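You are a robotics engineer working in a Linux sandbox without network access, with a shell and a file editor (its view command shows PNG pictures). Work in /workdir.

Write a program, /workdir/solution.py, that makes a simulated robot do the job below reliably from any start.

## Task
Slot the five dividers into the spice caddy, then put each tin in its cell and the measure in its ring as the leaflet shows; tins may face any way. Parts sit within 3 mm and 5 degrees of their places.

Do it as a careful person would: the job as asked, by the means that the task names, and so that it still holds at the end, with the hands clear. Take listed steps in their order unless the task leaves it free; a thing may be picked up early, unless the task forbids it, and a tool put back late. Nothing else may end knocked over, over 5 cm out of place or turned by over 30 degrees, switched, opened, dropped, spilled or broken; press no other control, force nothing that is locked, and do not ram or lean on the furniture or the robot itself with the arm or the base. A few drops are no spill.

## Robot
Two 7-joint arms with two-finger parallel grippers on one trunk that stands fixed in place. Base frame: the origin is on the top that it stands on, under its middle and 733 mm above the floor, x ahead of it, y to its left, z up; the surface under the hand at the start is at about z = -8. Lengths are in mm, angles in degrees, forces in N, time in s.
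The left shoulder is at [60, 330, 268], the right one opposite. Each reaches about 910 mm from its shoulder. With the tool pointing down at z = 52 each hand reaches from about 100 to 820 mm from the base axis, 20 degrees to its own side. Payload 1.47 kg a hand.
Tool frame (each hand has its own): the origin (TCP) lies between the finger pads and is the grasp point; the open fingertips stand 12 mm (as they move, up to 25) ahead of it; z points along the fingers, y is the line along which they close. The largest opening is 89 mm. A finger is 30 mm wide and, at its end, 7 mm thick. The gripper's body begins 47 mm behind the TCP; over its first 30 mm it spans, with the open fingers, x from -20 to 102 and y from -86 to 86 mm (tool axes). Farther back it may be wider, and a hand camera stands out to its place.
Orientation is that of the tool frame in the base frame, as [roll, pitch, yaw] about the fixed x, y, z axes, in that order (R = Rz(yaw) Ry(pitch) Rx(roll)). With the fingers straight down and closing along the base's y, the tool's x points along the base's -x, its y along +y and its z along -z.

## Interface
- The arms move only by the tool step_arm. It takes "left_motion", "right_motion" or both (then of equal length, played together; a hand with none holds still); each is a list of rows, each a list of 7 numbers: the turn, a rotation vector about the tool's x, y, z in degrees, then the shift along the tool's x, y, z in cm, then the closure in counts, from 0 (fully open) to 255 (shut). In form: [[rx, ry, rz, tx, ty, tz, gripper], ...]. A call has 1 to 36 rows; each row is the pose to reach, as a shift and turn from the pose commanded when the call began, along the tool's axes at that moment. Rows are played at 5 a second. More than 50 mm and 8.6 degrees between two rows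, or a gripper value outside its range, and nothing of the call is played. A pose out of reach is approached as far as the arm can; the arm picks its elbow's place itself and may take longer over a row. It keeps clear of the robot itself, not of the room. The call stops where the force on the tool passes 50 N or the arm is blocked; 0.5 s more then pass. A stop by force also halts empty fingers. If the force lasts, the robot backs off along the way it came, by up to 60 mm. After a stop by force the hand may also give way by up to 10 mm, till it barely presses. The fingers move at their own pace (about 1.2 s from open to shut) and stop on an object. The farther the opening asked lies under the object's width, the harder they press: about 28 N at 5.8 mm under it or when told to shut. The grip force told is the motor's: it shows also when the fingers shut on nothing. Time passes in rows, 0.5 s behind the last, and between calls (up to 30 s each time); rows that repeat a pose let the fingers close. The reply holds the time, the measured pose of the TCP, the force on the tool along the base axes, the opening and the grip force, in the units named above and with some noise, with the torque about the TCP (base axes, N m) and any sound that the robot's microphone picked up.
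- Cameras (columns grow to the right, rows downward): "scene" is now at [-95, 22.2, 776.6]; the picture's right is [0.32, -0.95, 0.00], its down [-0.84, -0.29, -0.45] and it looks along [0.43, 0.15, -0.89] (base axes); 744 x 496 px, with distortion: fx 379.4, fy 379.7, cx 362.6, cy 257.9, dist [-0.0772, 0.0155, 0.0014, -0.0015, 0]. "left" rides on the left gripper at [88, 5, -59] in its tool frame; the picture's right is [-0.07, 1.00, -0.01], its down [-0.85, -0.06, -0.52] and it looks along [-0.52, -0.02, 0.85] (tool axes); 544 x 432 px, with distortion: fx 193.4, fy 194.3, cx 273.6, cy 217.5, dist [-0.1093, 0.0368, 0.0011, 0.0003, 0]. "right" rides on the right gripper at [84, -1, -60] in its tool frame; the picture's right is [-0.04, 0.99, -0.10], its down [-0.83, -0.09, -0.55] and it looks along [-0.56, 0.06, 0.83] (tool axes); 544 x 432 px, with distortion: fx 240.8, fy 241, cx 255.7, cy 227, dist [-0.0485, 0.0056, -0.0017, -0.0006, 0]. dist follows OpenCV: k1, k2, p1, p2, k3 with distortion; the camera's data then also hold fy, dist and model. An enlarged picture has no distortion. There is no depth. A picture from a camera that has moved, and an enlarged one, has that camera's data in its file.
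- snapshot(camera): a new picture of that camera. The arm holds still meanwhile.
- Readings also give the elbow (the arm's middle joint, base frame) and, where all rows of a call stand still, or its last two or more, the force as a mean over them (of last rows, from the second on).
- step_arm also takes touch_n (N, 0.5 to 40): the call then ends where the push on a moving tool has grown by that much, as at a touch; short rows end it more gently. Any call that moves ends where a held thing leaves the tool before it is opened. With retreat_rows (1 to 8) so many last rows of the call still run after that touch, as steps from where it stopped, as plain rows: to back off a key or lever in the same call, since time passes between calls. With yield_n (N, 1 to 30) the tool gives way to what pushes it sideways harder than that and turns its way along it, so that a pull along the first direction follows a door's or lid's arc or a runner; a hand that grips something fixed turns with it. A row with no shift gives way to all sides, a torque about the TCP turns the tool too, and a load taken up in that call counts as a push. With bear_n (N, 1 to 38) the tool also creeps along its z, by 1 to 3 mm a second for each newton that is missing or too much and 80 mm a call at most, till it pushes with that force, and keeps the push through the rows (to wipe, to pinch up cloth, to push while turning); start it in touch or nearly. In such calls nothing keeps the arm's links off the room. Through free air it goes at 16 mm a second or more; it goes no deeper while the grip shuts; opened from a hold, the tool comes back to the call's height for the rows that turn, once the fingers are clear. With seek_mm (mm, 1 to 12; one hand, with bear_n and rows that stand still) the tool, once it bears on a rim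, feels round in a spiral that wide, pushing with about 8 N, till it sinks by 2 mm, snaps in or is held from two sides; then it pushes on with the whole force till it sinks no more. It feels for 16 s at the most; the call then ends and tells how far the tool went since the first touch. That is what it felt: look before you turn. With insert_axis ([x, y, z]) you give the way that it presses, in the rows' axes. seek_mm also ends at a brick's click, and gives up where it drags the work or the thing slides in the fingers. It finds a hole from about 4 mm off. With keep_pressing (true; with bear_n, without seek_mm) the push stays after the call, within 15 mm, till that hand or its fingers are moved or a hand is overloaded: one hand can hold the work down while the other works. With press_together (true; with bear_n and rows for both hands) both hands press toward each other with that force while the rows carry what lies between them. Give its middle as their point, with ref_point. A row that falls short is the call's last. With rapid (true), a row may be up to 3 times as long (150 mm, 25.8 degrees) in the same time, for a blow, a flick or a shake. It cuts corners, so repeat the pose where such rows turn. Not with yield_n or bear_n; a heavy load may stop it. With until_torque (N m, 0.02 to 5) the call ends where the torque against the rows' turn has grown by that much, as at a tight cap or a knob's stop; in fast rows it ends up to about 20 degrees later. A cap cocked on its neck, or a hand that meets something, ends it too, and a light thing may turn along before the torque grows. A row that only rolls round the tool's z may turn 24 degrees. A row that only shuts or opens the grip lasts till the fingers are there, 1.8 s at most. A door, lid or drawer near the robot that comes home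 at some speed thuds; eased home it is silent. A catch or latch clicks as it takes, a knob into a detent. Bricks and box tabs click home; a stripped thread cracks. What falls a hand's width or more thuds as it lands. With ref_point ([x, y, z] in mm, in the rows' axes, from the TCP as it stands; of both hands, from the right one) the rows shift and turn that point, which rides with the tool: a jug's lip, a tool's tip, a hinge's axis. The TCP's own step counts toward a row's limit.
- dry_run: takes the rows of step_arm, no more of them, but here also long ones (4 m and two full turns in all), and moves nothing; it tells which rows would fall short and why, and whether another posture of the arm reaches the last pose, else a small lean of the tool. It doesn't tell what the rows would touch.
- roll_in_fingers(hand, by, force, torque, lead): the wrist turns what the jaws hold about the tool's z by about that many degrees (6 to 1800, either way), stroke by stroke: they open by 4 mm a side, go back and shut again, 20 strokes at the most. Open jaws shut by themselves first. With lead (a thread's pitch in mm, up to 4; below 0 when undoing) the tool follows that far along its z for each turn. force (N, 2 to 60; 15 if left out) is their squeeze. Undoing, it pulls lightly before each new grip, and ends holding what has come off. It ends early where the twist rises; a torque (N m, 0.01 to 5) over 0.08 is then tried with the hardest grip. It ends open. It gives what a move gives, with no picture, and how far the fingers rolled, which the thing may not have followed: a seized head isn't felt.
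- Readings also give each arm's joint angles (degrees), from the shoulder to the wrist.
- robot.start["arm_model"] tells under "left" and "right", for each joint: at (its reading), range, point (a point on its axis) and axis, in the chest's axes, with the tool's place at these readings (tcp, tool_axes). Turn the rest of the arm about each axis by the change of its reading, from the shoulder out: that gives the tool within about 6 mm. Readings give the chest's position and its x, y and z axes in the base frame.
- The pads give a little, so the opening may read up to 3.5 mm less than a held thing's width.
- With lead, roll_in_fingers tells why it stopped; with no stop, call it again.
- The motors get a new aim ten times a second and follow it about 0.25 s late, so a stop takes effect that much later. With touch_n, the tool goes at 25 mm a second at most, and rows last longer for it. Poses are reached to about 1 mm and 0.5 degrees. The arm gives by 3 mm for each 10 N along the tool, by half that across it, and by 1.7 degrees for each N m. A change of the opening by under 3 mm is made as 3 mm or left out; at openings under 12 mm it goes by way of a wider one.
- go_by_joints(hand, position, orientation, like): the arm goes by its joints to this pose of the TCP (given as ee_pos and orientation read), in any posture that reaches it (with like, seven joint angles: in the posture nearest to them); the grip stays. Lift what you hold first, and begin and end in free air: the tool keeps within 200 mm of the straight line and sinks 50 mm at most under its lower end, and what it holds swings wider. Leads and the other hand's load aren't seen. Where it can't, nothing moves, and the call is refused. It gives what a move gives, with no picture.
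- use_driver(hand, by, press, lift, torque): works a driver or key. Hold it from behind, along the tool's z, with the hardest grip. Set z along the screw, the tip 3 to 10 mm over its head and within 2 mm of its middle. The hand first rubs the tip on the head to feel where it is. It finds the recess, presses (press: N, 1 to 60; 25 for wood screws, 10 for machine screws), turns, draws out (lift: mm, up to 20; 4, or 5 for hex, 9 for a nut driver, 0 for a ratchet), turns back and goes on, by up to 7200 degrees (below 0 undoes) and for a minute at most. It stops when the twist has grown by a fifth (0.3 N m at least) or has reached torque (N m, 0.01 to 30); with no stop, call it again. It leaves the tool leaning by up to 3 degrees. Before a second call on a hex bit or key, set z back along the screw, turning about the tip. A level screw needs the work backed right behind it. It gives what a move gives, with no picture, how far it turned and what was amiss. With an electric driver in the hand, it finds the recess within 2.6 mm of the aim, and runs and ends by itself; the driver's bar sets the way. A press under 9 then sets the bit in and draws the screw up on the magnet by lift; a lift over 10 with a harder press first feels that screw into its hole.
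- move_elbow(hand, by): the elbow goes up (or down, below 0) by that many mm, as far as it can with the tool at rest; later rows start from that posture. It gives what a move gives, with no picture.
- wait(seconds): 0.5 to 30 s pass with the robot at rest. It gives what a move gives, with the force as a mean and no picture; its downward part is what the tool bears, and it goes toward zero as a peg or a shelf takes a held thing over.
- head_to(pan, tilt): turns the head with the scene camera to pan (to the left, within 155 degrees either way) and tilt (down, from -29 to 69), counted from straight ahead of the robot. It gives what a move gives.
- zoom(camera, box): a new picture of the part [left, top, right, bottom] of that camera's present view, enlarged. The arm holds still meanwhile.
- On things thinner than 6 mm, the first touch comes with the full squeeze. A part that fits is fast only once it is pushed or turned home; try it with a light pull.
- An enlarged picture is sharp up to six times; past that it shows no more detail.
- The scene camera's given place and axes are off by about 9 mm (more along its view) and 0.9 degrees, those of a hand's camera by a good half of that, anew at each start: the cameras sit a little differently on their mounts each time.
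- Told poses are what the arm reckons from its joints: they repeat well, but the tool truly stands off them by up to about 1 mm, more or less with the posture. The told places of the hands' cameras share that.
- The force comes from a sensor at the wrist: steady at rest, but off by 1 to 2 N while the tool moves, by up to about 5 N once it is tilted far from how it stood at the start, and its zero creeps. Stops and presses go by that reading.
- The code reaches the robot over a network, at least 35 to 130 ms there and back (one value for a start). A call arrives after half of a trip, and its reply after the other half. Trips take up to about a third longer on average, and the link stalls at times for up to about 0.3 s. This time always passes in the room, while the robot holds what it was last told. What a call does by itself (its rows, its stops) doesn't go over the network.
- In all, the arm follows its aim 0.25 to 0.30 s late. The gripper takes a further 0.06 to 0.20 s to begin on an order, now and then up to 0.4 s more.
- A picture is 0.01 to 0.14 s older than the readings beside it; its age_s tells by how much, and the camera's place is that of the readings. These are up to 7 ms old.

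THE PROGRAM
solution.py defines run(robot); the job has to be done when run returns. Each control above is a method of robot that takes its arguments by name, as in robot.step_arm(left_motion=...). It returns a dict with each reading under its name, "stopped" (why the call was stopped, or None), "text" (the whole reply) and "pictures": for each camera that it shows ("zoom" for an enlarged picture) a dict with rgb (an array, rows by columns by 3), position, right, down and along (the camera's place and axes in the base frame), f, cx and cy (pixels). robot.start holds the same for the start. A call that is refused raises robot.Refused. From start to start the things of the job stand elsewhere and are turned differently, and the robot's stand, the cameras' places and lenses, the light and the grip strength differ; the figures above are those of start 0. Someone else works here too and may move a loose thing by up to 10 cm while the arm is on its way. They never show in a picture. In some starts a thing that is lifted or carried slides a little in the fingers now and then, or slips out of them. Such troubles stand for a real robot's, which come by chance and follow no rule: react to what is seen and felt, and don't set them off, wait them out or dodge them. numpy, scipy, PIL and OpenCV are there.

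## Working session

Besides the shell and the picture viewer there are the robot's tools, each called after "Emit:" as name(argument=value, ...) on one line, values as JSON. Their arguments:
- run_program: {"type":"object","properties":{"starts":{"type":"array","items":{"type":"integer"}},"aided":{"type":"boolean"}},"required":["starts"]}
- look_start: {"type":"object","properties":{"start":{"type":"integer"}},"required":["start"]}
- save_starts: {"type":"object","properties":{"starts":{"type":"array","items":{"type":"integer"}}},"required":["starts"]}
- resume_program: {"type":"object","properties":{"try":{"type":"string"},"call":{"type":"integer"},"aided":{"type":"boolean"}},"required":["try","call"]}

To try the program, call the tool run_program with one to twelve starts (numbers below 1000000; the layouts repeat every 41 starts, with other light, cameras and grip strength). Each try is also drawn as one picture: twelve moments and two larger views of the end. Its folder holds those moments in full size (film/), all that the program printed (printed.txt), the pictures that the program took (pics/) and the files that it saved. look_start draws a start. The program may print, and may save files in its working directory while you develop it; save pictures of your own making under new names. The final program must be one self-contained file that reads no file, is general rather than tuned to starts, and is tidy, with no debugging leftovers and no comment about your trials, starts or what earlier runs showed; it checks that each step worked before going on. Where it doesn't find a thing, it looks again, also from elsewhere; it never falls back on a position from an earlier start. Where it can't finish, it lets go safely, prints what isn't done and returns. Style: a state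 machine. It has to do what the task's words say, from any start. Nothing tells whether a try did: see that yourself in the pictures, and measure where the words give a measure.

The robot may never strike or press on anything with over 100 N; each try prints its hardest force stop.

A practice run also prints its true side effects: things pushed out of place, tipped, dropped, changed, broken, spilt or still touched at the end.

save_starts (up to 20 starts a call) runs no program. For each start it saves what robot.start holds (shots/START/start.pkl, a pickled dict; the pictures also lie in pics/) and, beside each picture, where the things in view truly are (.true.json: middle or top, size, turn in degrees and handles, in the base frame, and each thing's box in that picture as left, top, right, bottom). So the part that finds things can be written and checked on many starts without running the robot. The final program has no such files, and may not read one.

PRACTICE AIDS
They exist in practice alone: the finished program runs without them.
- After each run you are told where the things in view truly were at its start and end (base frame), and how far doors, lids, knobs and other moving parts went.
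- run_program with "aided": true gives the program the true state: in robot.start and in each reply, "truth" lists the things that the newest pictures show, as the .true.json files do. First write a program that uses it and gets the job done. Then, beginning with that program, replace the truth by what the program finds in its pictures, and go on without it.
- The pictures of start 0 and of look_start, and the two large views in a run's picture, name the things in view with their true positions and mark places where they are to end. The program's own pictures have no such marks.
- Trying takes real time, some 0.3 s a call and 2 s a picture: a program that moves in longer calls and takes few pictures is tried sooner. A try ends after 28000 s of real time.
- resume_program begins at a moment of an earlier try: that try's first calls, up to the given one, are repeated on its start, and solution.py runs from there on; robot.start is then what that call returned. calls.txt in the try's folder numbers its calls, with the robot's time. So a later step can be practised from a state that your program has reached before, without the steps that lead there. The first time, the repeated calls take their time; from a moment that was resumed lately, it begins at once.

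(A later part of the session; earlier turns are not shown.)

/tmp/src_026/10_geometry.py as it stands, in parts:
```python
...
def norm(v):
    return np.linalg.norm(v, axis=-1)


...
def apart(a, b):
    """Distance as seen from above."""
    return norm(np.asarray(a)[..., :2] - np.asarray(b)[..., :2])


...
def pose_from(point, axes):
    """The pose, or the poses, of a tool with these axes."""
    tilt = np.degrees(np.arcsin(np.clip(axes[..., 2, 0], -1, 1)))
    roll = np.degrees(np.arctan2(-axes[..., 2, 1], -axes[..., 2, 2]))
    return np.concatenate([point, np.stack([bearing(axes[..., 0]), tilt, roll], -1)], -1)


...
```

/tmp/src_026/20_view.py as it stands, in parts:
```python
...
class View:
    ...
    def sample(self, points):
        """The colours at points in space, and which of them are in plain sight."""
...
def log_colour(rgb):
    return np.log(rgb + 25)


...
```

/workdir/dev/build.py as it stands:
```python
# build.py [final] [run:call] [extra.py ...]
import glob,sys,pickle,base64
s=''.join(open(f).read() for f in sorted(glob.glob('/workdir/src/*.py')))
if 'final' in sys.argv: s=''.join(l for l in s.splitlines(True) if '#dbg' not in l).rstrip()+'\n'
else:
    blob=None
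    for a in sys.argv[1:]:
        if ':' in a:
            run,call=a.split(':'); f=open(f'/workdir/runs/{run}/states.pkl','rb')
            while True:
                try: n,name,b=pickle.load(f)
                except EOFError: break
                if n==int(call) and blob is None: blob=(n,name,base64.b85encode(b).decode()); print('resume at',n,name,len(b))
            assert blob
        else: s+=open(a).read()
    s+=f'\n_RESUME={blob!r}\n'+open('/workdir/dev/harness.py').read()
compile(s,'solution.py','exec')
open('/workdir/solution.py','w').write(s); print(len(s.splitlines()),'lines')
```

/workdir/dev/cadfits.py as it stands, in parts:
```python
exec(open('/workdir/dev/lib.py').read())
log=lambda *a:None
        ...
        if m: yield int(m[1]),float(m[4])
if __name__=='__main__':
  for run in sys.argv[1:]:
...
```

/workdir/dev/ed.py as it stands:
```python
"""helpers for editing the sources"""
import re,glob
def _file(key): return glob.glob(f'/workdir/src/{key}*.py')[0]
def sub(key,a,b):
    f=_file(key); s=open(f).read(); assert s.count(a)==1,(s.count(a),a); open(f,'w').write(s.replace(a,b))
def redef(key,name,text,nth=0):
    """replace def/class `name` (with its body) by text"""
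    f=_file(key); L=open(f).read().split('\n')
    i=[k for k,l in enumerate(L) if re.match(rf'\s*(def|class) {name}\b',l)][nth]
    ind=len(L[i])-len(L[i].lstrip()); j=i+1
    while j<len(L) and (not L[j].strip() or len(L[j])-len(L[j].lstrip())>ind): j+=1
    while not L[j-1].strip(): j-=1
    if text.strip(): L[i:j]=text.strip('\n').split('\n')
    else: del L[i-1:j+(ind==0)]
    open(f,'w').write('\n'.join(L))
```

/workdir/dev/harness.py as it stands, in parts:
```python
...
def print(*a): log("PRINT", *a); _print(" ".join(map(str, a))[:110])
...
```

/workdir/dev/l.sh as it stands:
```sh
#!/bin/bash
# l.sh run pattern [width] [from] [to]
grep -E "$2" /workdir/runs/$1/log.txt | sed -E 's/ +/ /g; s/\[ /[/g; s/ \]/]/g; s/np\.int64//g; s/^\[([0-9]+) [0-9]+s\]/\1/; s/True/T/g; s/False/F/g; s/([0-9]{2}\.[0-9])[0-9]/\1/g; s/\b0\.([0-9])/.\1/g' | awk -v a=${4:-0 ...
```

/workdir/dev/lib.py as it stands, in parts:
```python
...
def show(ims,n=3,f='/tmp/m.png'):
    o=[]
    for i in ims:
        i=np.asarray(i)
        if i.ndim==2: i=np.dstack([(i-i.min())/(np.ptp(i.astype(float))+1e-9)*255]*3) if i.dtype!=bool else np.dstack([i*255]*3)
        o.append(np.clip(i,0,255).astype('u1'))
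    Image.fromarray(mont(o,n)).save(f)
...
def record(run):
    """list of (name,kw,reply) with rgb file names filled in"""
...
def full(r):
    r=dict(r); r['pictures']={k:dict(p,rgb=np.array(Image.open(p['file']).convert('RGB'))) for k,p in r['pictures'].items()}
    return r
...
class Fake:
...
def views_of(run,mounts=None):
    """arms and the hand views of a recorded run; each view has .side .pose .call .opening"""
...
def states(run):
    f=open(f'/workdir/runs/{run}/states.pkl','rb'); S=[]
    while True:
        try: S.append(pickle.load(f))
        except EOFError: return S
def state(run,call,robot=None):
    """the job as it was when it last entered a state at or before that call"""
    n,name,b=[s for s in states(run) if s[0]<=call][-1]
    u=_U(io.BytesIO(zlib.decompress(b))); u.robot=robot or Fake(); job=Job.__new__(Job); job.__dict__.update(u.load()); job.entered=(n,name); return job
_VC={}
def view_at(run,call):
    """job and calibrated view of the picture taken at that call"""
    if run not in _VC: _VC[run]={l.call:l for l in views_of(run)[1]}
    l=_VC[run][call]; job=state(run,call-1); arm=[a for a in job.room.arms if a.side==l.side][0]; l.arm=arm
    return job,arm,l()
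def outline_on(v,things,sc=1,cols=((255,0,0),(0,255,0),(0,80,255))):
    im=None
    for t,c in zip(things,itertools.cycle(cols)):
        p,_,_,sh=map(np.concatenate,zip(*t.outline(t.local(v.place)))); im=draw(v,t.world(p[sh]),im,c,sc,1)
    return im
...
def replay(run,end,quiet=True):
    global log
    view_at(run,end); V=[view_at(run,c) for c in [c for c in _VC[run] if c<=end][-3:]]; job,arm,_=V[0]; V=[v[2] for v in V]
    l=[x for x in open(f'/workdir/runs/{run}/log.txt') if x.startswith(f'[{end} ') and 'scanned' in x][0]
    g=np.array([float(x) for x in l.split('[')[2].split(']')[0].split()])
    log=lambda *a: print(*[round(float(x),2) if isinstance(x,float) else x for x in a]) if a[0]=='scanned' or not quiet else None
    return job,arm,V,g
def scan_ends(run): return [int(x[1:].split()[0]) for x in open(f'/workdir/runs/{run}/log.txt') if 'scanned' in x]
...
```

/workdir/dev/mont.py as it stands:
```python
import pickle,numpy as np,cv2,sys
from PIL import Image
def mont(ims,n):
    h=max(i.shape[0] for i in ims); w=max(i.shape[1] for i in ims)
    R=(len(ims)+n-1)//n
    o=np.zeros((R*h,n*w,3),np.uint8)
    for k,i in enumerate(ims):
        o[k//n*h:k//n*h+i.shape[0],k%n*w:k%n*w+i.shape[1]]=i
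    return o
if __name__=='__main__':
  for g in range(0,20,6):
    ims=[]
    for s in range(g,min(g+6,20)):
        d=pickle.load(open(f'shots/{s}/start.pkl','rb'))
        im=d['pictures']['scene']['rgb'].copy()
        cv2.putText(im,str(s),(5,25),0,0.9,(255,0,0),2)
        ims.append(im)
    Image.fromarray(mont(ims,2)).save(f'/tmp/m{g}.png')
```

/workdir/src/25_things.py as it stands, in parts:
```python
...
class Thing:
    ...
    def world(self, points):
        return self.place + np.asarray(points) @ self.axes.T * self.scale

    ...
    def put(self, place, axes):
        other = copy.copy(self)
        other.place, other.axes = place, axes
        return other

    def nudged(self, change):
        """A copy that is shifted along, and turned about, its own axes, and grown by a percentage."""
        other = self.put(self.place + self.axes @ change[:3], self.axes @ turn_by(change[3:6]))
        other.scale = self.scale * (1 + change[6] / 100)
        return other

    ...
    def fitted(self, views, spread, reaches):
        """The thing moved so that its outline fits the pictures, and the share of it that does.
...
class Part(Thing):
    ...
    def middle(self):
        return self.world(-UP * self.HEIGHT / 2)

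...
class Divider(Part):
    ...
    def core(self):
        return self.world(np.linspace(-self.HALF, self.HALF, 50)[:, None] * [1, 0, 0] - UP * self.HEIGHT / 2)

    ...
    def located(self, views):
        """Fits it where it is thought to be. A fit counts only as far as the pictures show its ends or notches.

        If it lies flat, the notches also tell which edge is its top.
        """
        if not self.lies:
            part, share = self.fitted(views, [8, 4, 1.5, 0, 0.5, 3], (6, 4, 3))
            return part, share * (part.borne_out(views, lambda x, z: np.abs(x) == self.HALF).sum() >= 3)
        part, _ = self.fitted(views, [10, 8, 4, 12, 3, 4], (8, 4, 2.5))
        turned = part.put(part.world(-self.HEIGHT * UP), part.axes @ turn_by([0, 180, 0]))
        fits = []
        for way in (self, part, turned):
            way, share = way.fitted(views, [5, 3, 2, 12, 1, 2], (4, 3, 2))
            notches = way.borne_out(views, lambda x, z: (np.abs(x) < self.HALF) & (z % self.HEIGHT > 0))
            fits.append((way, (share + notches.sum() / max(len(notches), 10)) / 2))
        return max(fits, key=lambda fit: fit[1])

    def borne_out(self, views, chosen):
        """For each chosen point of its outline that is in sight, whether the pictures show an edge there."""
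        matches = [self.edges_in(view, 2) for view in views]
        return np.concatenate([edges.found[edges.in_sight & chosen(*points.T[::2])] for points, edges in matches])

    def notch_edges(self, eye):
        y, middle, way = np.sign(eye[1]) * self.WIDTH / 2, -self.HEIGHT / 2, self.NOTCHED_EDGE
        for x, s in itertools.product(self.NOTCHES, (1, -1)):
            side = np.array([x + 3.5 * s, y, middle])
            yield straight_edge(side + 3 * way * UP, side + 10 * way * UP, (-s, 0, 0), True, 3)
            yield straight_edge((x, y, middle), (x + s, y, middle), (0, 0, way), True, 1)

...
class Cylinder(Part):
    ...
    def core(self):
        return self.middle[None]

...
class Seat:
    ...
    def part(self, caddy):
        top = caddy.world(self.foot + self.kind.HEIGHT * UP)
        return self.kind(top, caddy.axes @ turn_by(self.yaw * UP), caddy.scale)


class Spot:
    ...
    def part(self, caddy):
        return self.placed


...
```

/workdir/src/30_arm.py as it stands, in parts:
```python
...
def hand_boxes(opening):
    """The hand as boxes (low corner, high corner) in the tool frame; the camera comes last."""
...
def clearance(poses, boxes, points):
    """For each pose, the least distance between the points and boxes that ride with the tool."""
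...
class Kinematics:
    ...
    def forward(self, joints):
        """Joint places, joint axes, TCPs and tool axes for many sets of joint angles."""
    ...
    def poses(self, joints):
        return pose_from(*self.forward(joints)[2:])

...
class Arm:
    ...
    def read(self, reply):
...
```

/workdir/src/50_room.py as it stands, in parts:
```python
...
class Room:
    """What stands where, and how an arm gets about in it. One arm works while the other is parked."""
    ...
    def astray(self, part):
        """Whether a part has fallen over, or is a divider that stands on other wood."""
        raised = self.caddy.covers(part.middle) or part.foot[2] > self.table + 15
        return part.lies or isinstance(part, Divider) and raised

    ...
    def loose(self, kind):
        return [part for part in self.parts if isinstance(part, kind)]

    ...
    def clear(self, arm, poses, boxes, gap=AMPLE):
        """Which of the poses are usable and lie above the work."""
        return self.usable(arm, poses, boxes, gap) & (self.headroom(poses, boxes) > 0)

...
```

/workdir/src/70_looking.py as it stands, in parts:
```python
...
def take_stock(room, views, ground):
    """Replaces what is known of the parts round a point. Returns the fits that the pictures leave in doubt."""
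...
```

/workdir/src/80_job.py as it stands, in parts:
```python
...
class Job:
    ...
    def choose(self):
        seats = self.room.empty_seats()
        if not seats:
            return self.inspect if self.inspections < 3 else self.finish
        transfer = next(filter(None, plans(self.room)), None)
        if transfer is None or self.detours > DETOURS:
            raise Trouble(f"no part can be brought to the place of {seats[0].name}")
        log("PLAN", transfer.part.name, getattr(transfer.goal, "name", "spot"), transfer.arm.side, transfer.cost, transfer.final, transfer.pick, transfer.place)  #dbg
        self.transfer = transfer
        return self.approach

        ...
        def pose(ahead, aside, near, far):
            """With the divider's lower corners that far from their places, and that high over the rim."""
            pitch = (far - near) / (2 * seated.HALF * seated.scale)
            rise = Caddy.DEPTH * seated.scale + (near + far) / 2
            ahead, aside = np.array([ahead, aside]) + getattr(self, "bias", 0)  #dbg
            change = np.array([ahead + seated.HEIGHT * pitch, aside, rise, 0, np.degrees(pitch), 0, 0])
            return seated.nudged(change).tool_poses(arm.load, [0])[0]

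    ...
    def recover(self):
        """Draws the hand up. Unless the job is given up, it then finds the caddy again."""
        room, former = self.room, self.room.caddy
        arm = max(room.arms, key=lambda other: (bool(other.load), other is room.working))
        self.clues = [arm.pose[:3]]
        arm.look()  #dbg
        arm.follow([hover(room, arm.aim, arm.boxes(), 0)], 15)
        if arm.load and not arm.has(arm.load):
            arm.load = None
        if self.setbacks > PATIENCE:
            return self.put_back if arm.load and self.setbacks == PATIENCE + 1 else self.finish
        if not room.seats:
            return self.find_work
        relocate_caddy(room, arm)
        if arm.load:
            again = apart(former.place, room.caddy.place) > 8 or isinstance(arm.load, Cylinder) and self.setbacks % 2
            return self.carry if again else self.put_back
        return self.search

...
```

```bash
cd /workdir && dev/l.sh 041_start99 "TROUBLE|PLAN|put back|close|  caddy|calibrated|scanned|pressed|second|NO ROUTE" 130 | head -44; echo; dev/l.sh 041_start117 "TROUBLE|PLAN|put back|close|  caddy|calibrated|pressed|NO ROUTE" 130 | head -24
```

```text
52 calibrated right 8 [546.5 -42.5 -144.2] 94.4 95.8 1.0 [-6.28 -.97 .58 .18 .08 .58]
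79 TROUBLE the caddy could not be measured
128 calibrated right 7 [627.3 11.0 -143.9] 98.2 95.7 1.0 [-6.29 -.93 .83 .2 .12 .5]
158 calibrated left 7 [627.4 11.9 -144.5] 98.2 95.7 1.0 [-.03 2.66 -5.79 .36 -.27 .2]
173 scanned [355.9 -82.4 -180.8] 3 [0, 0, 0, 0]
180 second look tin [582.9 236.7 -149.3] .0 .92 T
187 second look short divider [640.1 -391.0 -135.3] 94.7 .25 T
193 second look short divider [608.9 -420.2 -162.7] .07 .87 T
199 second look long divider [665.2 -367.3 -162.6] .12 .68 T
205 second look long divider [631.2 -393.9 -142.7] 94.3 .33 T
211 second look short divider [582.5 -377.8 -126.0] .07 .32 T
222 scanned [589.3 349.9 -180.8] 3 [1, 1, 12, 0]
232 scanned [685.4 -323.2 -180.8] 3 [2, 3, 12, 1]
270 PLAN long divider long divider 2 right 2.14 T [643.8 -465.2 -141.7 4.44 .03 0.] [655.9 16.0 -136.9 98.2 0. -0.]
279 close [-.18 .59 -.5] .03 1.0
287 caddy [-.9 .16 .71] .02 88 (0,)
307 pressed -.24 [.1 .1 .4]
309 PLAN long divider long divider 1 right 1.13 T [665.1 -367.3 -141.6 9.37 .12 .01] [599.0 6.95 -136.2 98.2 0. -0.]
317 close [1.56 -.4 2.46] .01 .72
325 caddy [-.57 .13 -.43] -.01 85 (0,)
335 TROUBLE the long divider did not find its slot
340 caddy [.96 -.07 1.35] .04 116 (12,)
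348 put back T [.28 .33 -.1 0. .49 -.11] T
350 PLAN long divider long divider 1 right 1.13 T [666.7 -367.5 -139.3 9.3 .01 .01] [598.9 7.3 -135.3 98.2 0. -0.]
358 close [2.69 .22 2.03] .06 .73
366 caddy [-.67 .12 -1.25] -.03 86 (0,)
376 TROUBLE the long divider did not find its slot
381 caddy [.5 .12 1.14] .03 116 (12,)
389 put back T [1.17 .21 .46 .16 .06 -.11] T
391 PLAN long divider long divider 1 right 1.14 T [669.2 -366.9 -137.3 9.14 -.06 .01] [598.7 7.1 -135.4 98.2 0. -0.]
399 close [1.71 .09 1.56] .15 .73
407 caddy [-.01 -.39 -1.14] -.04 84 (0,)
417 TROUBLE the long divider did not find its slot
422 caddy [.06 .43 .75] .05 115 (12,)
431 put back T [-.45 -.44 -1.33 -.01 .35 .09] T
433 PLAN long divider long divider 1 right 1.15 T [670.8 -366.5 -135.8 9.21 -.15 .01] [598.6 7.13 -135.8 98.2 0. -0.]
441 close [-.15 -.24 .39] .21 .71
449 caddy [-.47 -.14 -.65] -.07 84 (0,)
459 TROUBLE the long divider did not find its slot
464 caddy [.26 -.16 .74] .09 116 (12,)
473 put back T [-.05 -.1 -.5 -.23 .71 -.11] T
475 PLAN long divider long divider 1 right 1.15 T [670.7 -366.8 -135.5 9.23 -.21 .01] [598.9 6.97 -135.7 98.3 0. -0.]
483 close [.4 .47 .08] .27 .71
491 caddy [-.38 .07 -.86] -.07 85 (0,)

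50 calibrated right 7 [581.8 -85.3 -137.6] -3.46 103.7 .98 [3.84 1.85 -1.78 .09 -.17 -.26]
77 TROUBLE the caddy could not be measured
129 calibrated right 8 [502.2 -114.3 -137.6] -3.87 103.9 .92 [3.44 1.31 -1.91 -.02 -.09 -.12]
162 calibrated left 8 [503.5 -113.3 -137.0] -3.81 103.6 1.0 [2.95 2.7 .31 -.43 .06 .38]
451 PLAN long divider long divider 1 right 1.85 T [503.7 -504.2 -135.8 -4.04 -.27 0.] [505.6 -82.3 -129.3 -3.81 0. -0.]
460 close [.47 .31 -.36] .43 1.0
468 caddy [-.85 -.96 -.1] -.05 78 (0,)
487 pressed -.35 [-.1 .2 .9]
489 TROUBLE no part can be brought to the place of long divider 2
494 caddy [-.4 -.07 .14] -.01 127 (12,)
714 TROUBLE no part can be brought to the place of long divider 2
719 caddy [1.9 1.18 .26] .05 144 (12,)
927 TROUBLE no part can be brought to the place of long divider 2
932 caddy [-.14 -.08 -.27] .0 144 (12,)
1151 TROUBLE no part can be brought to the place of long divider 2
1156 caddy [-.17 .01 -.07] .0 144 (12,)
1358 TROUBLE no part can be brought to the place of long divider 2
1363 caddy [.3 -.07 .19] -.02 144 (12,)
1569 TROUBLE no part can be brought to the place of long divider 2
```

```bash
cd /workdir && dev/l.sh 041_start117 "scanned|found.*divider|second" 110 0 300 | head -40; sed -n '/^def upright_guesses/,/^def flat_guesses/p' src/40_finding.py; sed -n '/^def likeliest/,/^def /p' src/40_finding.py
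```

```text
178 found short divider [489.0 -300.9 -157.9] .42 .9 T
178 found short divider [498.7 -353.5 -158.0] .57 .83 T
178 found short divider [495.4 -399.9 -157.6] .35 .86 T
178 found short divider [465.1 -452.1 -160.5] .13 .74 T
178 found short divider [498.6 -353.3 -157.7] .49 .83 F
178 found short divider [488.9 -300.8 -157.8] .36 .9 F
178 found short divider [495.2 -399.0 -156.7] .33 .85 F
178 found short divider [473.5 -445.8 -155.9] .36 .74 T
178 found short divider [463.9 -444.3 -153.4] .26 .68 F
178 scanned [386. -117.7 -176.4] 3 [0, 4, 0, 0]
186 second look tin [483.8 201.1 -143.3] .0 .92 T
192 second look tin [412.1 180.4 -143.0] .0 1.0 T
198 second look tin [552.0 218.4 -143.1] .0 .95 T
204 second look measure [240.8 229.1 -159.1] 103.1 .17 T
210 second look tin [531.5 165.2 -120.1] 21.8 .2 T
216 second look tin [434.6 225.2 -149.7] 92.7 .26 T
225 scanned [522.6 226.2 -176.4] 3 [0, 4, 12, 0]
235 found long divider [502.5 -505.3 -158.1] .18 .92 T
235 scanned [504.3 -453.5 -176.4] 3 [1, 4, 12, 1]
244 scanned [324.4 -448.6 -176.4] 3 [1, 4, 12, 1]
254 scanned [733.7 -479.6 -176.4] 3 [1, 4, 12, 1]
263 scanned [486.0 -763.1 -176.4] 3 [1, 4, 12, 1]
272 found long divider [488.0 -232.6 -162.2] 75.3 .52 T
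272 found long divider [495.4 -233.1 -162.0] 75.4 .55 T
272 found long divider [562.0 -237.8 -161.8] 104.4 .5 T
272 scanned [593.5 -115.7 -176.4] 3 [1, 4, 12, 1]
278 second look long divider [494.7 -235.6 -161.7] 122.1 .28 T
284 second look long divider [493.2 -235.5 -160.6] 121.9 .33 T
290 second look long divider [563.0 -239.5 -157.4] 122.8 .28 T
def upright_guesses(family, views, ground, half, caddy):
    """Dividers on edge under the wooden ridges in sight, the clearest first."""
    patch = Patch(ground + family.HEIGHT * caddy.scale * UP, half, 2)
    wood = blend(views, patch.points, woodiness)[0]
    yaws, kinds = np.arange(0.0, 180.0, 1.5), (LongDivider, ShortDivider)
    best, choice = np.zeros(wood.shape, np.float32), np.zeros((*wood.shape, 2), int)
    for i, yaw in enumerate(yaws):
        beside = np.maximum(*(slide(wood, *(s * 5.5 * heading(yaw + 90)[:2])) for s in (1, -1)))
        ridge = np.clip(5 * (wood - beside) / (wood + beside + 0.6), -0.2, 1) + np.minimum(wood, 2) / 5 - 0.6
        for j, kind in enumerate(kinds):
            score = line_mean(ridge, yaw, kind.HALF * caddy.scale) * kind.HALF / 100
            choice[score > best] = i, j
            best = np.maximum(best, score)
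    found = [(patch.at(column, row), *choice[row, column]) for _, column, row in peaks(best, 5, 0.25)]
    return [[kinds[j](place, turn_by(UP * yaws[i]), caddy.scale)] for place, i, j in found]


def wooden_strips(view, patch, width, length):
    """Plain wooden strips between two edges, as (score, middle, yaw)."""
    field = blend([view], patch.points, edge_directions)[0]
    plain = np.minimum(blend([view], patch.points, woodiness)[0], 1) - norm(field)
    best, yaws = np.zeros(plain.shape, np.float32), np.zeros(plain.shape)
    for yaw in np.arange(0.0, 180.0, 1.5):
        side = heading(yaw + 90)[:2] * width / 2 / patch.step
        edge = field @ np.float32(heading(2 * yaw + 180)[:2])
        strip = np.minimum(slide(edge, *side), slide(edge, *-side))
        strip += np.min([slide(plain, *(k * side)) for k in (-0.4, 0, 0.4)], 0)
        score = line_mean(strip / 2, yaw, length / patch.step)
        yaws[score > best] = yaw
        best = np.maximum(best, score)
    return [(score, patch.at(column, row), yaws[row, column]) for score, column, row in peaks(best, 8, 0.45)[:10]]


def flat_guesses(kind, views, ground, half, caddy):
def likeliest(ways, views):
    """The three ways for a part to lie that the pictures bear out best at a glance."""
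    return sorted(ways, key=lambda way: -sum(way.edges_in(view, 3)[1].found.sum() for view in views))[:3]


def read_plan(view, leaflet):
```

```bash
cd /workdir && cat > dev/ends.py <<'E'
exec(open('/workdir/dev/lib.py').read())
log=lambda *a:None
def ends(self,views):
    R=[]
    for s in (1,-1):
        a,b=[self.nudged(np.r_[s*k,np.zeros(6)]).borne_out(views,lambda x,z:(s*x>self.HALF-32)&(s*x<self.HALF)&(z==0)) for k in (0,38)]
        R.append(a.sum()/max(len(a),2)-(b.sum()+(len(b)==0))/max(len(b),1))
    return min(R)
def wrongs(p):
    K=ShortDivider if isinstance(p,LongDivider) else LongDivider
    return [K(p.world([d,0,0]),p.axes,p.scale) for d in (-30,0,30)]+[p.put(p.world([d,0,0]),p.axes) for d in (-35,35)]
def sets(run):
    S=states(run); L={l.call:l for l in views_of(run)[1]}; _VC[run]=L
    for (n,name,_),(m,nxt,_) in zip(S,S[1:]):
        if name=='approach' and nxt=='grasp':
            job=state(run,m); p=job.transfer.part
            if isinstance(p,Divider) and not p.lies: yield 'A',m,job.room,[p],[view_at(run,c)[2] for c in L if n<c<=m]
    first=[n for n,name,_ in S if name=='choose'][0]; room=state(run,first).room
    for e in scan_ends(run):
        if e<first:
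            job,arm,V,g=replay(run,e); P=[p for p in room.loose(Divider) if apart(p.middle,g)<250]
            if P: yield 'S',e,room,P,V
if __name__=='__main__':
  for run in sys.argv[1:]:
    T={'A':[],'S':[]};W={'A':[],'S':[]}
    for k,c,room,P,V in sets(run):
        for p in P:
            for i,q in enumerate([p]+wrongs(p)):
                q.tone=None if room.astray(q) else warm_lightness
                q,s=q.fitted(V,[8,4,1.5,0,0.5,3],(6,4,3)); (W if i else T)[k].append((round(float(ends(q,V)),2),c,i))
    print(run,*[k+' T'+str([t[:2] for t in sorted(T[k])[:2]])+' W'+str([w for w in sorted(W[k])[-1:]]) for k in 'AS'],flush=True); _VC.clear()
E
python3 dev/ends.py 037_start68 037_start72 037_start74 037_start75 037_start76 037_start77 041_start80 041_start93 > /tmp/r1 2>&1 & python3 dev/ends.py $(cd runs; ls -d 033_*) 041_start98 041_start118 > /tmp/r2 2>&1; wait; cat /tmp/r1 /tmp/r2
```

```text
037_start68 A T[(0.5, 210), (1.0, 174)] W[(0.12, 174, 2)] S T[(0.58, 104), (0.8, 104)] W[(0.08, 104, 2)]
037_start72 A T[(1.0, 155), (1.0, 191)] W[(0.17, 155, 5)] S T[(1.0, 108), (1.0, 108)] W[(0.25, 108, 2)]
037_start74 A T[(1.0, 192), (1.0, 226)] W[(0.2, 226, 2)] S T[(0.87, 95), (0.93, 95)] W[(0.25, 95, 5)]
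037_start75 A T[(0.93, 199), (1.0, 157)] W[(0.25, 157, 4)] S T[(0.8, 110), (0.83, 110)] W[(0.25, 110, 2)]
037_start76 A T[(1.0, 163)] W[(0.11, 163, 2)] S T[(0.8, 110), (0.8, 110)] W[(0.25, 110, 2)]
037_start77 A T[(0.43, 318), (1.0, 163)] W[(0.2, 213, 2)] S T[(0.9, 93), (1.0, 93)] W[(0.2, 93, 4)]
041_start80 A T[(0.64, 193), (1.0, 156)] W[(0.12, 193, 2)] S T[(0.83, 108), (0.87, 108)] W[(0.0, 108, 5)]
041_start93 A T[(1.0, 159), (1.0, 193)] W[(0.31, 159, 2)] S T[(0.73, 96), (0.87, 96)] W[(0.25, 96, 5)]
033_start52 A T[(0.67, 228), (1.0, 151)] W[(0.33, 189, 2)] S T[(0.73, 96), (0.87, 96)] W[(0.25, 96, 4)]
033_start55 A T[(0.5, 191), (1.0, 155)] W[(0.14, 155, 2)] S T[(0.75, 109), (0.9, 109)] W[(0.38, 109, 3)]
033_start58 A T[(0.75, 276), (1.0, 164)] W[(0.14, 164, 2)] S T[(0.73, 110), (0.8, 110)] W[(0.33, 110, 2)]
033_start59 A T[(0.75, 192), (1.0, 155)] W[(0.2, 192, 2)] S T[(0.87, 108), (0.92, 108)] W[(0.25, 108, 5)]
033_start87 A T[(0.75, 150), (1.0, 187)] W[(0.2, 187, 2)] S T[(0.83, 95), (0.87, 95)] W[(0.25, 95, 2)]
033_start88 A T[(0.91, 192), (1.0, 152)] W[(0.12, 192, 2)] S T[(0.92, 96), (0.93, 96)] W[(0.25, 96, 5)]
041_start98 A T[(0.29, 292), (0.67, 178)] W[(0.2, 215, 2)] S T[(0.8, 96), (0.87, 96)] W[(0.5, 96, 3)]
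041_start118 A T[(0.5, 289), (1.0, 149)] W[(0.2, 186, 2)] S T[(0.8, 94), (0.92, 94)] W[(0.25, 94, 5)]
```

```bash
cd /workdir && cat > /tmp/a.py <<'E'
__name__='x'
exec(open('/workdir/dev/ends.py').read())
def det(self,views):
    return [['%d/%d'%(a.sum(),len(a)) for a in [self.nudged(np.r_[s*k,np.zeros(6)]).borne_out(views,lambda x,z:(s*x>self.HALF-32)&(s*x<self.HALF)&(z==0)) for k in (0,38)]] for s in (1,-1)]
ims=[]
for run,call in (('041_start98',292),('037_start77',318),('037_start68',210),('033_start55',191),('041_start118',289),('041_start98',96)):
    for k,c,room,P,V in sets(run):
        if c==call:
          for p in P:
            q=p if k=='A' else wrongs(p)[2]
            q.tone=warm_lightness; q,s=q.fitted(V,[8,4,1.5,0,0.5,3],(6,4,3))
            if k=='A' or ends(q,V)>.4: print(run,c,round(s,2),det(q,V))
            if k=='A' and len(ims)<4: ims+=[outline_on(v,[q]) for v in V]
    _VC.clear()
show(ims,4)
E
python3 /tmp/a.py
```

```text
041_start98 292 1.0 [['10/10', '5/7'], ['10/10', '0/4']]
037_start77 318 1.0 [['15/15', '0/7'], ['15/15', '4/7']]
037_start68 210 1.0 [['10/10', '1/2'], ['8/8', '1/6']]
033_start55 191 1.0 [['6/6', '0/2'], ['7/7', '1/2']]
041_start118 289 1.0 [['15/15', '0/11'], ['15/15', '2/4']]
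041_start98 96 0.71 [['6/12', '0/12'], ['12/12', '0/12']]
```

View /tmp/m.png

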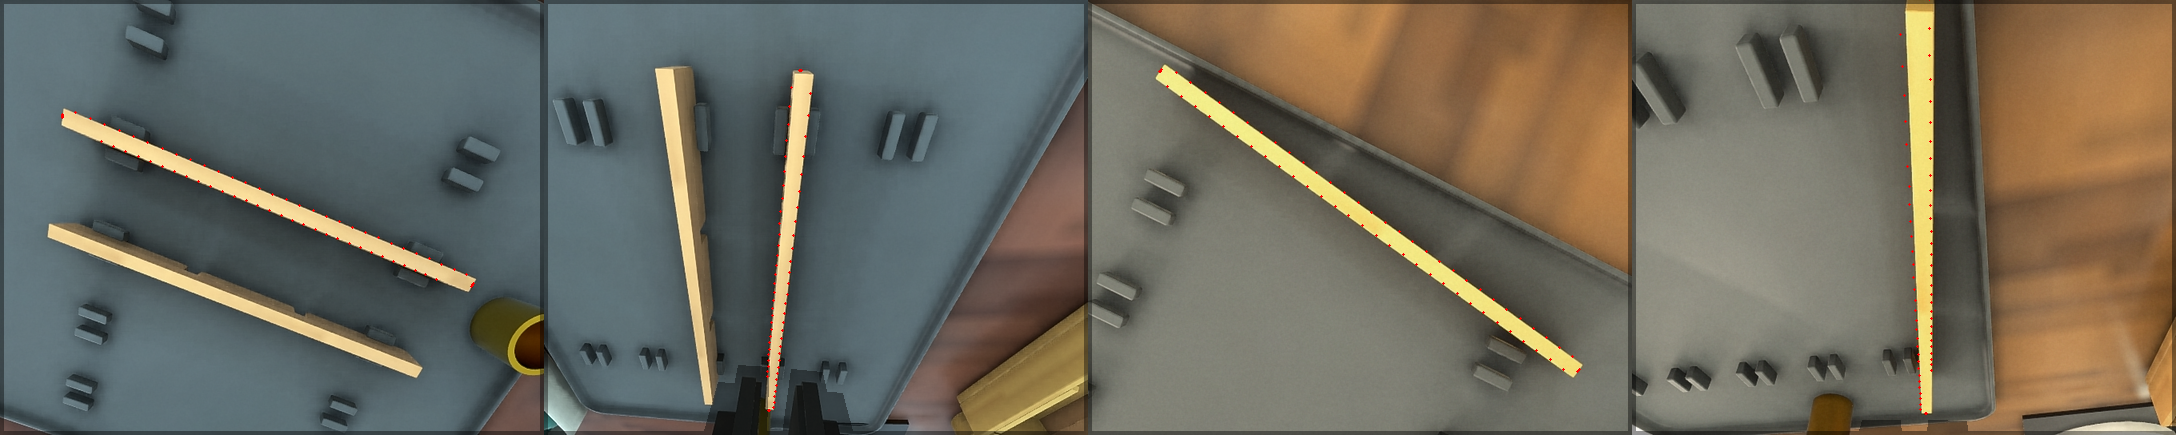

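```bash
cd /workdir && python3 - <<'E'
s=open('/workdir/dev/ends.py').read()
i,j=s.index('def ends'),s.index('def wrongs')
s=s[:i]+'''def ends(self,views):
    steps = np.multiply.outer([[1, 1], [-1, -1]], np.ones(6)) * (self.HALF + np.outer([-1, 1], np.linspace(7, 20, 6)))
    alike, seen = np.zeros((2, 2, 2))
    for view in views:
        top, shown = view.sample(self.core() + self.place - self.middle)
        colours, there = view.sample(self.world(steps[..., None] * [1, 0, 0]))
        if shown.any():
            alike += np.sum(there & (norm(log_colour(colours) - np.median(log_colour(top[shown]), 0)) < TH), -1)
            seen += there.sum(-1)
    inside, beyond = ((alike + 0.5) / (seen + 1)).T
    return np.min(inside - beyond)
TH=float(os.environ.get('TH',.3))
'''+s[j:]
open('/workdir/dev/ends.py','w').write(s)
E
grep -n "def log_colour" -A3 src/*.py
python3 dev/ends.py 037_start68 037_start72 037_start74 037_start75 037_start76 037_start77 041_start80 041_start93 > /tmp/r1 2>&1 & python3 dev/ends.py $(cd runs; ls -d 033_*) 041_start98 041_start118 040_start76 > /tmp/r2 2>&1; wait; cat /tmp/r1 /tmp/r2
```

```text
src/20_view.py:72:def log_colour(rgb):
src/20_view.py-73-    return np.log(rgb + 25)
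src/20_view.py-74-
src/20_view.py-75-
037_start68 A T[(0.88, 174), (0.89, 210)] W[(0.08, 174, 1)] S T[(0.92, 104), (0.95, 104)] W[(0.0, 104, 5)]
037_start72 A T[(0.89, 155), (0.89, 191)] W[(0.08, 191, 3)] S T[(0.95, 108), (0.95, 108)] W[(0.0, 108, 5)]
037_start74 A T[(0.9, 226), (0.91, 192)] W[(0.0, 333, 3)] S T[(0.95, 95), (0.95, 95)] W[(0.0, 95, 5)]
037_start75 A T[(0.87, 199), (0.91, 157)] W[(0.0, 313, 3)] S T[(0.92, 110), (0.95, 110)] W[(0.0, 110, 5)]
037_start76 A T[(0.86, 163)] W[(0.0, 163, 2)] S T[(0.92, 110), (0.92, 110)] W[(0.0, 110, 5)]
037_start77 A T[(0.86, 163), (0.86, 213)] W[(0.0, 318, 3)] S T[(0.86, 93), (0.93, 93)] W[(0.43, 93, 3)]
041_start80 A T[(0.88, 193), (0.89, 156)] W[(0.15, 193, 1)] S T[(0.95, 108), (0.95, 108)] W[(0.0, 108, 5)]
041_start93 A T[(0.42, 193), (0.88, 159)] W[(0.08, 193, 3)] S T[(0.95, 96), (0.95, 96)] W[(0.0, 96, 5)]
033_start52 A T[(0.85, 189), (0.89, 151)] W[(0.15, 189, 3)] S T[(0.95, 96), (0.95, 96)] W[(0.0, 96, 5)]
033_start55 A T[(0.83, 155), (0.86, 191)] W[(0.01, 191, 2)] S T[(0.92, 109), (0.92, 109)] W[(0.01, 109, 3)]
033_start58 A T[(0.88, 202), (0.89, 164)] W[(0.0, 313, 3)] S T[(0.94, 110), (0.95, 110)] W[(0.0, 110, 5)]
033_start59 A T[(0.83, 155), (0.85, 229)] W[(0.0, 308, 3)] S T[(0.94, 108), (0.95, 108)] W[(0.21, 108, 1)]
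033_start87 A T[(0.83, 187), (0.86, 150)] W[(0.0, 299, 3)] S T[(0.95, 95), (0.95, 95)] W[(0.0, 95, 5)]
033_start88 A T[(0.77, 304), (0.88, 152)] W[(0.31, 152, 1)] S T[(0.95, 96), (0.95, 96)] W[(0.0, 96, 5)]
041_start98 A T[(0.89, 152), (0.89, 178)] W[(0.15, 178, 1)] S T[(0.95, 96), (0.95, 96)] W[(0.0, 96, 5)]
041_start118 A T[(0.86, 149), (0.86, 186)] W[(0.0, 289, 3)] S T[(0.95, 94), (0.95, 94)] W[(0.0, 94, 5)]
040_start76 A T[(0.46, 408), (0.84, 261)] W[(0.08, 408, 2)] S T[] W[]
```

```bash
cd /workdir && cat > /tmp/e.py <<'E'
exec(open('/workdir/dev/ed.py').read())
sub('25','''            return part, share * (part.borne_out(views, lambda x, z: np.abs(x) == self.HALF).sum() >= 3)
''','''            share *= part.borne_out(views, lambda x, z: np.abs(x) == self.HALF).sum() >= 3
            return part, share * (np.clip(1.45 * part.end_contrast(views), 0, 1) if self.tone else 1)
''')
sub('25','''    def notch_edges(self, eye):''','''    def end_contrast(self, views):
        """How clearly the colour of its top runs up to both ends and no farther; a half if the pictures don't tell."""
        steps = np.multiply.outer([1, -1], self.HALF + np.outer([-1, 1], np.linspace(7, 20, 6)))
        alike, seen = np.zeros((2, 2, 2))
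        for view in views:
            top, shown = view.sample(self.core() + self.place - self.middle)
            colours, there = view.sample(self.world(steps[..., None] * [1, 0, 0]))
            if shown.any():
                alike += np.sum(there & (norm(log_colour(colours) - np.median(log_colour(top[shown]), 0)) < 0.3), -1)
                seen += there.sum(-1)
        inside, beyond = ((alike + 0.5) / (seen + 1)).T
        return np.min(inside - beyond)

    def notch_edges(self, eye):''')
sub('80','self.clues = [arm.pose[:3]]','self.clues = [arm.pose[:3]] if room.seats else []')
E
python3 /tmp/e.py; cat > /tmp/a.py <<'E'
exec(open('/workdir/dev/lib.py').read())
for run,e in (('041_start117',178),('041_start117',235),('041_start99',232)):
    job,arm,V,g=replay(run,e); d=take_stock(job.room,V,g); print([(p.name[0],p.middle.round().tolist()) for p in job.room.loose(Divider)])
E
python3 /tmp/a.py; for s in 80 93 118 98; do dev/l.sh 041_start$s "TROUBLE" 120; done
```

```text
scanned [ 386.   -117.7  -176.42] 3 [0, 3, 0, 0]
[('s', [489.0, -301.0, -158.0]), ('s', [499.0, -354.0, -158.0]), ('s', [495.0, -400.0, -158.0])]
scanned [ 504.39 -453.5  -176.42] 3 [2, 3, 0, 1]
[('l', [503.0, -505.0, -158.0]), ('l', [503.0, -443.0, -158.0]), ('s', [495.0, -399.0, -158.0]), ('s', [488.0, -299.0, -159.0]), ('s', [498.0, -352.0, -158.0])]
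scanned [ 685.4  -323.25 -180.89] 3 [2, 3, 0, 1]
[('l', [637.0, -416.0, -162.0]), ('l', [644.0, -465.0, -163.0]), ('s', [653.0, -330.0, -162.0]), ('s', [631.0, -293.0, -162.0]), ('s', [639.0, -372.0, -162.0])]
478 TROUBLE the tin is not where it was
156 TROUBLE the left arm did not get where it was sent
738 TROUBLE the left arm has no clear way to where it is needed
```

```bash
cd /workdir && grep -l "did not get where" runs/041*/log.txt; grep -l "no clear way" runs/041*/log.txt; dev/l.sh 041_start98 "." 260 146 160; dev/l.sh 041_start98 "." 200 728 745
```

```text
runs/041_start98/log.txt
runs/041_start98/log.txt
152 close [-.12 .4 -.57] .1 .99
152 grasp 
155 grip 6.1 5.94 [-.04 .01 .55 -.16 -0. -0.] [-.3 -.2 .2]
156 stopped left stopped in row 4 (left hand): the held thing left the tool; the commanded pose is now the measured one [306.7 459. 65.5 -7.6 -.1 -0.] [-.2 -.2 .1]
156 TROUBLE the left arm did not get where it was sent
156 recover 
730 grip 27.5 28.2 [.1 -.01 .02 -0. 0. 0.] [-2.1 1.3 -.5]
732 carry 
735 in hand [-.08 .01 .57] [-0. 1.54 -0.] 1.0 27.5 [-.5 -.5 -.3]
737 caddy [-.03 1.68 .22] -.26 78 (0,)
737 route 18 [[174.0, 119.0, 164.0, 35.0, 20.0, .0], [149.0, 209.0, 148.0, 5.0, -38.0, .0]]
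738 REFUSED go_by_joints it found no way there; nothing moved
738 NO ROUTE [173.9 119.0 164.2 35.4 20. 0.] [149.4 209.1 148.2 5.14 -37.5 0.]
738 TROUBLE the left arm has no clear way to where it is needed
738 recover 
743 caddy [-.67 -.59 .29] .03 115 (12,)
743 carry 
743 REFUSED go_by_joints it found no way there; nothing moved
743 NO ROUTE [195.9 66.5 279.4 19.2 20. 0.] [274.2 175.5 149.7 -114.8 20. 0.]
743 REFUSED go_by_joints it found no way there; nothing moved
743 NO ROUTE [195.9 66.5 279.4 19.2 20. 0.] [284.0 205.3 169.0 -144.8 5. 0.]
743 REFUSED go_by_joints it found no way there; nothing moved
743 NO ROUTE [195.9 66.5 279.4 19.2 20. 0.] [264.0 153.6 136.1 -114.8 35. 0.]
```

```bash
cd /workdir && dev/l.sh 041_start98 "route|ROUTE|PLAN|work|down|CHECK meas|in hand|caddy" 170 720 770 | head -30; grep -c REFUSED runs/0[34]*/log.txt | grep -v ":0"
```

```text
720 caddy [-.17 -.14 -.05] .01 82 (0,)
721 PLAN measure measure left 17.3 T [171.1 401.3 52.9 30. -36. -0.] [149.3 210.1 60.0 5.4 -36. -0.]
735 in hand [-.08 .01 .57] [-0. 1.54 -0.] 1.0 27.5 [-.5 -.5 -.3]
737 caddy [-.03 1.68 .22] -.26 78 (0,)
737 route 18 [[174.0, 119.0, 164.0, 35.0, 20.0, .0], [149.0, 209.0, 148.0, 5.0, -38.0, .0]]
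738 NO ROUTE [173.9 119.0 164.2 35.4 20. 0.] [149.4 209.1 148.2 5.14 -37.5 0.]
743 caddy [-.67 -.59 .29] .03 115 (12,)
743 NO ROUTE [195.9 66.5 279.4 19.2 20. 0.] [274.2 175.5 149.7 -114.8 20. 0.]
743 NO ROUTE [195.9 66.5 279.4 19.2 20. 0.] [284.0 205.3 169.0 -144.8 5. 0.]
743 NO ROUTE [195.9 66.5 279.4 19.2 20. 0.] [264.0 153.6 136.1 -114.8 35. 0.]
746 in hand [.4 .36 -.2] [-0. .34 -0.] 1.0 27.5 [-1.4 .1 -1.]
748 caddy [.72 -.8 -.49] .01 56 (0,)
752 set_down 
752 work .0 F 9.53 [.4 .2 .3] [.02 -.07 .01]
753 work 1.8 T 6.83 [.2 .2 .1] [.01 -.03 0.]
754 work .0 T 4.23 [.5 .2 .1] [.01 -.07 .01]
755 work .0 F 3.13 [-.2 0. -.6] [.01 -.04 0.]
756 work 1.8 F 2.33 [0. 2.1 -.4] [-.05 -.02 .05]
756 down [-.29 .64 2.33 -.08 -.41 -.2]
761 caddy [-.05 -.02 .05] .02 64 (0,)
762 CHECK measure [1.05 -.16 .08] .0 .91 [0. 0. 0.]
766 caddy [-.57 .43 .06] -.01 68 (0,)
770 caddy [.25 .22 -.14] .04 71 (0,)
runs/033_start52/log.txt:2
runs/033_start87/log.txt:1
runs/033_start88/log.txt:4
runs/041_start93/log.txt:2
runs/041_start98/log.txt:4
```

```bash
cd /workdir && cat > /tmp/a.py <<'E'
exec(open('/workdir/dev/lib.py').read())
ok=[]
for run in ['033_start52','033_start87','033_start88','041_start93','041_start98','041_start118','037_start77']:
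    R=record(run); r=Fake(); r.start=full(R[0][2]); room=Room(r); A={a.side:a for a in room.arms}
    for name,kw,rep in R[1:]:
        if name=='go_by_joints':
            a=A[kw['hand']]; p=pose_from(np.array(kw['position']),Rotation.from_euler('xyz',kw['orientation'],degrees=True).as_matrix()); j=np.array(kw['like'])
            col=room.stand[0 if a.side=='left' else 1]; B=hand_boxes(a.opening)
            sw=a.kinematics.poses(np.linspace(a.joints,j,12)); c=clearance(sw,B,col); bul=sw[:,:3]-np.linspace(sw[0,:3],sw[-1,:3],12)
            if isinstance(rep,str): print(run,a.side,p.round(),j.round(),'end',round(c[-1]),'min',round(c.min()),'box',int(np.argmin([clearance([p],B[i:i+1],col)[0] for i in range(12)])),'sink',round(sw[:,2].min()-min(sw[0,2],sw[-1,2])),round(norm(bul).max()))
            elif c[-1]<30: ok.append((round(c[-1]),p.round().tolist()))
        if isinstance(rep,dict) and 'left_ee_pos' in rep:
            for a in room.arms: a.read(rep)
print(sorted(ok)[:8])
E
python3 /tmp/a.py
```

```text
033_start52 right [140. 151. 283. 149.   5.  -0.] [ 78.   0.  -0. 108.   5.  70. -73.] end 40 min 40 box 0 sink 0 3
033_start52 right [ 96. 143. 258. 119.  25.  -0.] [ 80. -13.  -0. 133.  23.  43. -54.] end 40 min 40 box 0 sink 0 16
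033_start87 right [163. 147. 276.  41.   5.  -0.] [ 79.  -1.   0. 111.  -3.  66.  40.] end 40 min 40 box 0 sink 0 4
033_start88 right [192. 153. 291. 143.   5.  -0.] [ 73.   3.  -0. 104.   5.  72. -72.] end 40 min 40 box 0 sink 0 12
033_start88 right [212. 194. 291. 173.   5.  -0.] [  72.   14.    0.   89.    5.   78. -102.] end 40 min 40 box 0 sink 0 9
033_start88 right [154. 127. 291. 113.   5.  -0.] [ 77.  -6.  -0. 114.   3.  68. -37.] end 40 min 40 box 0 sink 0 19
033_start88 right [143. 154. 265. 113.  25.  -0.] [ 75. -10.  -0. 129.  22.  43. -52.] end 40 min 40 box 0 sink 0 9
041_start93 right [140. 146. 301. 149.   5.  -0.] [ 78.  -1.  -0. 106.   5.  73. -72.] end 40 min 40 box 0 sink 0 3
041_start93 right [ 94. 141. 276. 119.  25.  -0.] [ 80. -15.  -0. 131.  22.  45. -52.] end 40 min 40 box 0 sink 0 15
041_start98 left [149. 209. 148.   5. -38.  -0.] [ 25. -33.  -0. 162.  18.  85.  23.] end 40 min 40 box 0 sink -9 37
041_start98 left [ 274.  176.  150. -115.   20.   -0.] [  21.  -37.   -0.  164.   24.   57. -108.] end 40 min 40 box 0 sink 0 14
041_start98 left [ 284.  205.  169. -145.    5.    0.] [  26.  -39.   -0.  160.    5.   61. -122.] end 40 min 40 box 0 sink 0 13
041_start98 left [ 264.  154.  136. -115.   35.    0.] [  16.  -30.   -0.  164.   41.   59. -125.] end 40 min 40 box 0 sink 0 30
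[(19, [164.0, 280.0, 148.0, 26.0, -38.0, -0.0]), (21, [170.0, -269.0, 131.0, 75.0, -36.0, -0.0])]
```

```bash
cd /workdir && cat > /tmp/a.py <<'E'
exec(open('/workdir/dev/lib.py').read())
ok=[]
for run in ['033_start52','033_start87','033_start88','041_start93','041_start98','041_start118','037_start77','037_start74']:
    R=record(run); r=Fake(); r.start=full(R[0][2]); room=Room(r); A={a.side:a for a in room.arms}
    for name,kw,rep in R[1:]:
        if name=='go_by_joints' and kw['like'][3]>150:
            a=A[kw['hand']]; j=np.array(kw['like']); P,ax,tcp,tool=a.kinematics.forward(j[None]); P=P[0]; sh_=a.kinematics.shoulder
            rel=lambda p:(round(float(apart(p,sh_))),round(float(p[2]-sh_[2])))
            ok.append((round(float(norm(P[5]-sh_))),'REF' if isinstance(rep,str) else 'ok',j.round().astype(int).tolist(),rel(P[5]),rel(P[6]),rel(tcp[0])))
for o in sorted(ok)[:22]: print(*o)
print(a.kinematics.limits)
E
python3 /tmp/a.py
```

```text
184 ok [48, -16, 0, 171, 0, -20, 0] (183, 18) (306, 3) (412, -103)
191 ok [12, -24, -1, 170, 80, -3, -76] (185, 50) (262, -19) (346, -142)
195 ok [24, -44, 0, 169, 0, 50, -2] (159, 114) (243, 24) (256, -126)
196 ok [-17, -35, 0, 169, 6, 48, -118] (175, 89) (247, -11) (242, -160)
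196 ok [52, -34, 0, 169, -77, 25, 103] (177, 85) (268, 4) (353, -102)
196 ok [58, -48, 0, 169, -19, 69, 123] (151, 125) (213, 19) (202, -122)
197 ok [28, -45, 0, 169, 0, 51, 1] (159, 117) (243, 27) (256, -122)
197 ok [31, -37, 0, 169, 6, 50, -119] (173, 95) (245, -5) (240, -154)
197 ok [48, -43, 0, 169, 25, 51, -88] (162, 112) (245, 22) (267, -119)
197 ok [61, -45, 0, 169, -23, 60, 105] (157, 119) (230, 22) (237, -119)
197 ok [72, -46, 0, 169, -23, 60, 104] (156, 120) (230, 22) (238, -119)
197 ok [76, -48, 0, 169, -18, 70, 127] (151, 126) (210, 19) (195, -122)
198 ok [38, -34, 0, 169, -74, 27, 102] (177, 89) (269, 9) (354, -97)
199 ok [-13, -34, 0, 169, 0, 45, -3] (179, 86) (255, -11) (254, -161)
199 ok [-13, -33, 0, 168, 0, 45, -3] (179, 86) (255, -12) (254, -161)
199 ok [0, -23, 1, 168, -84, -3, 80] (192, 52) (264, -20) (349, -142)
199 ok [9, -34, 0, 169, 14, 27, -31] (178, 88) (280, 19) (328, -122)
199 ok [23, -32, 0, 168, 5, 40, -45] (182, 81) (264, -11) (274, -160)
199 ok [41, -43, 0, 168, -24, 55, 99] (163, 115) (240, 19) (253, -121)
199 ok [56, -34, 0, 168, 7, 45, -86] (178, 89) (255, -8) (258, -157)
199 ok [60, -33, 0, 169, 6, 47, -118] (179, 86) (251, -14) (247, -163)
199 ok [69, -41, 0, 168, -25, 45, 78] (167, 108) (256, 22) (285, -119)
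[[-173.  -52. -173.   28. -173.  -93. -173.]
 [ 173.  116.  173.  179.  173.  176.  173.]]
```

```bash
cd /workdir && python3 dev/build.py; cp -r src dev/old/src_042
```

```text
2517 lines
```

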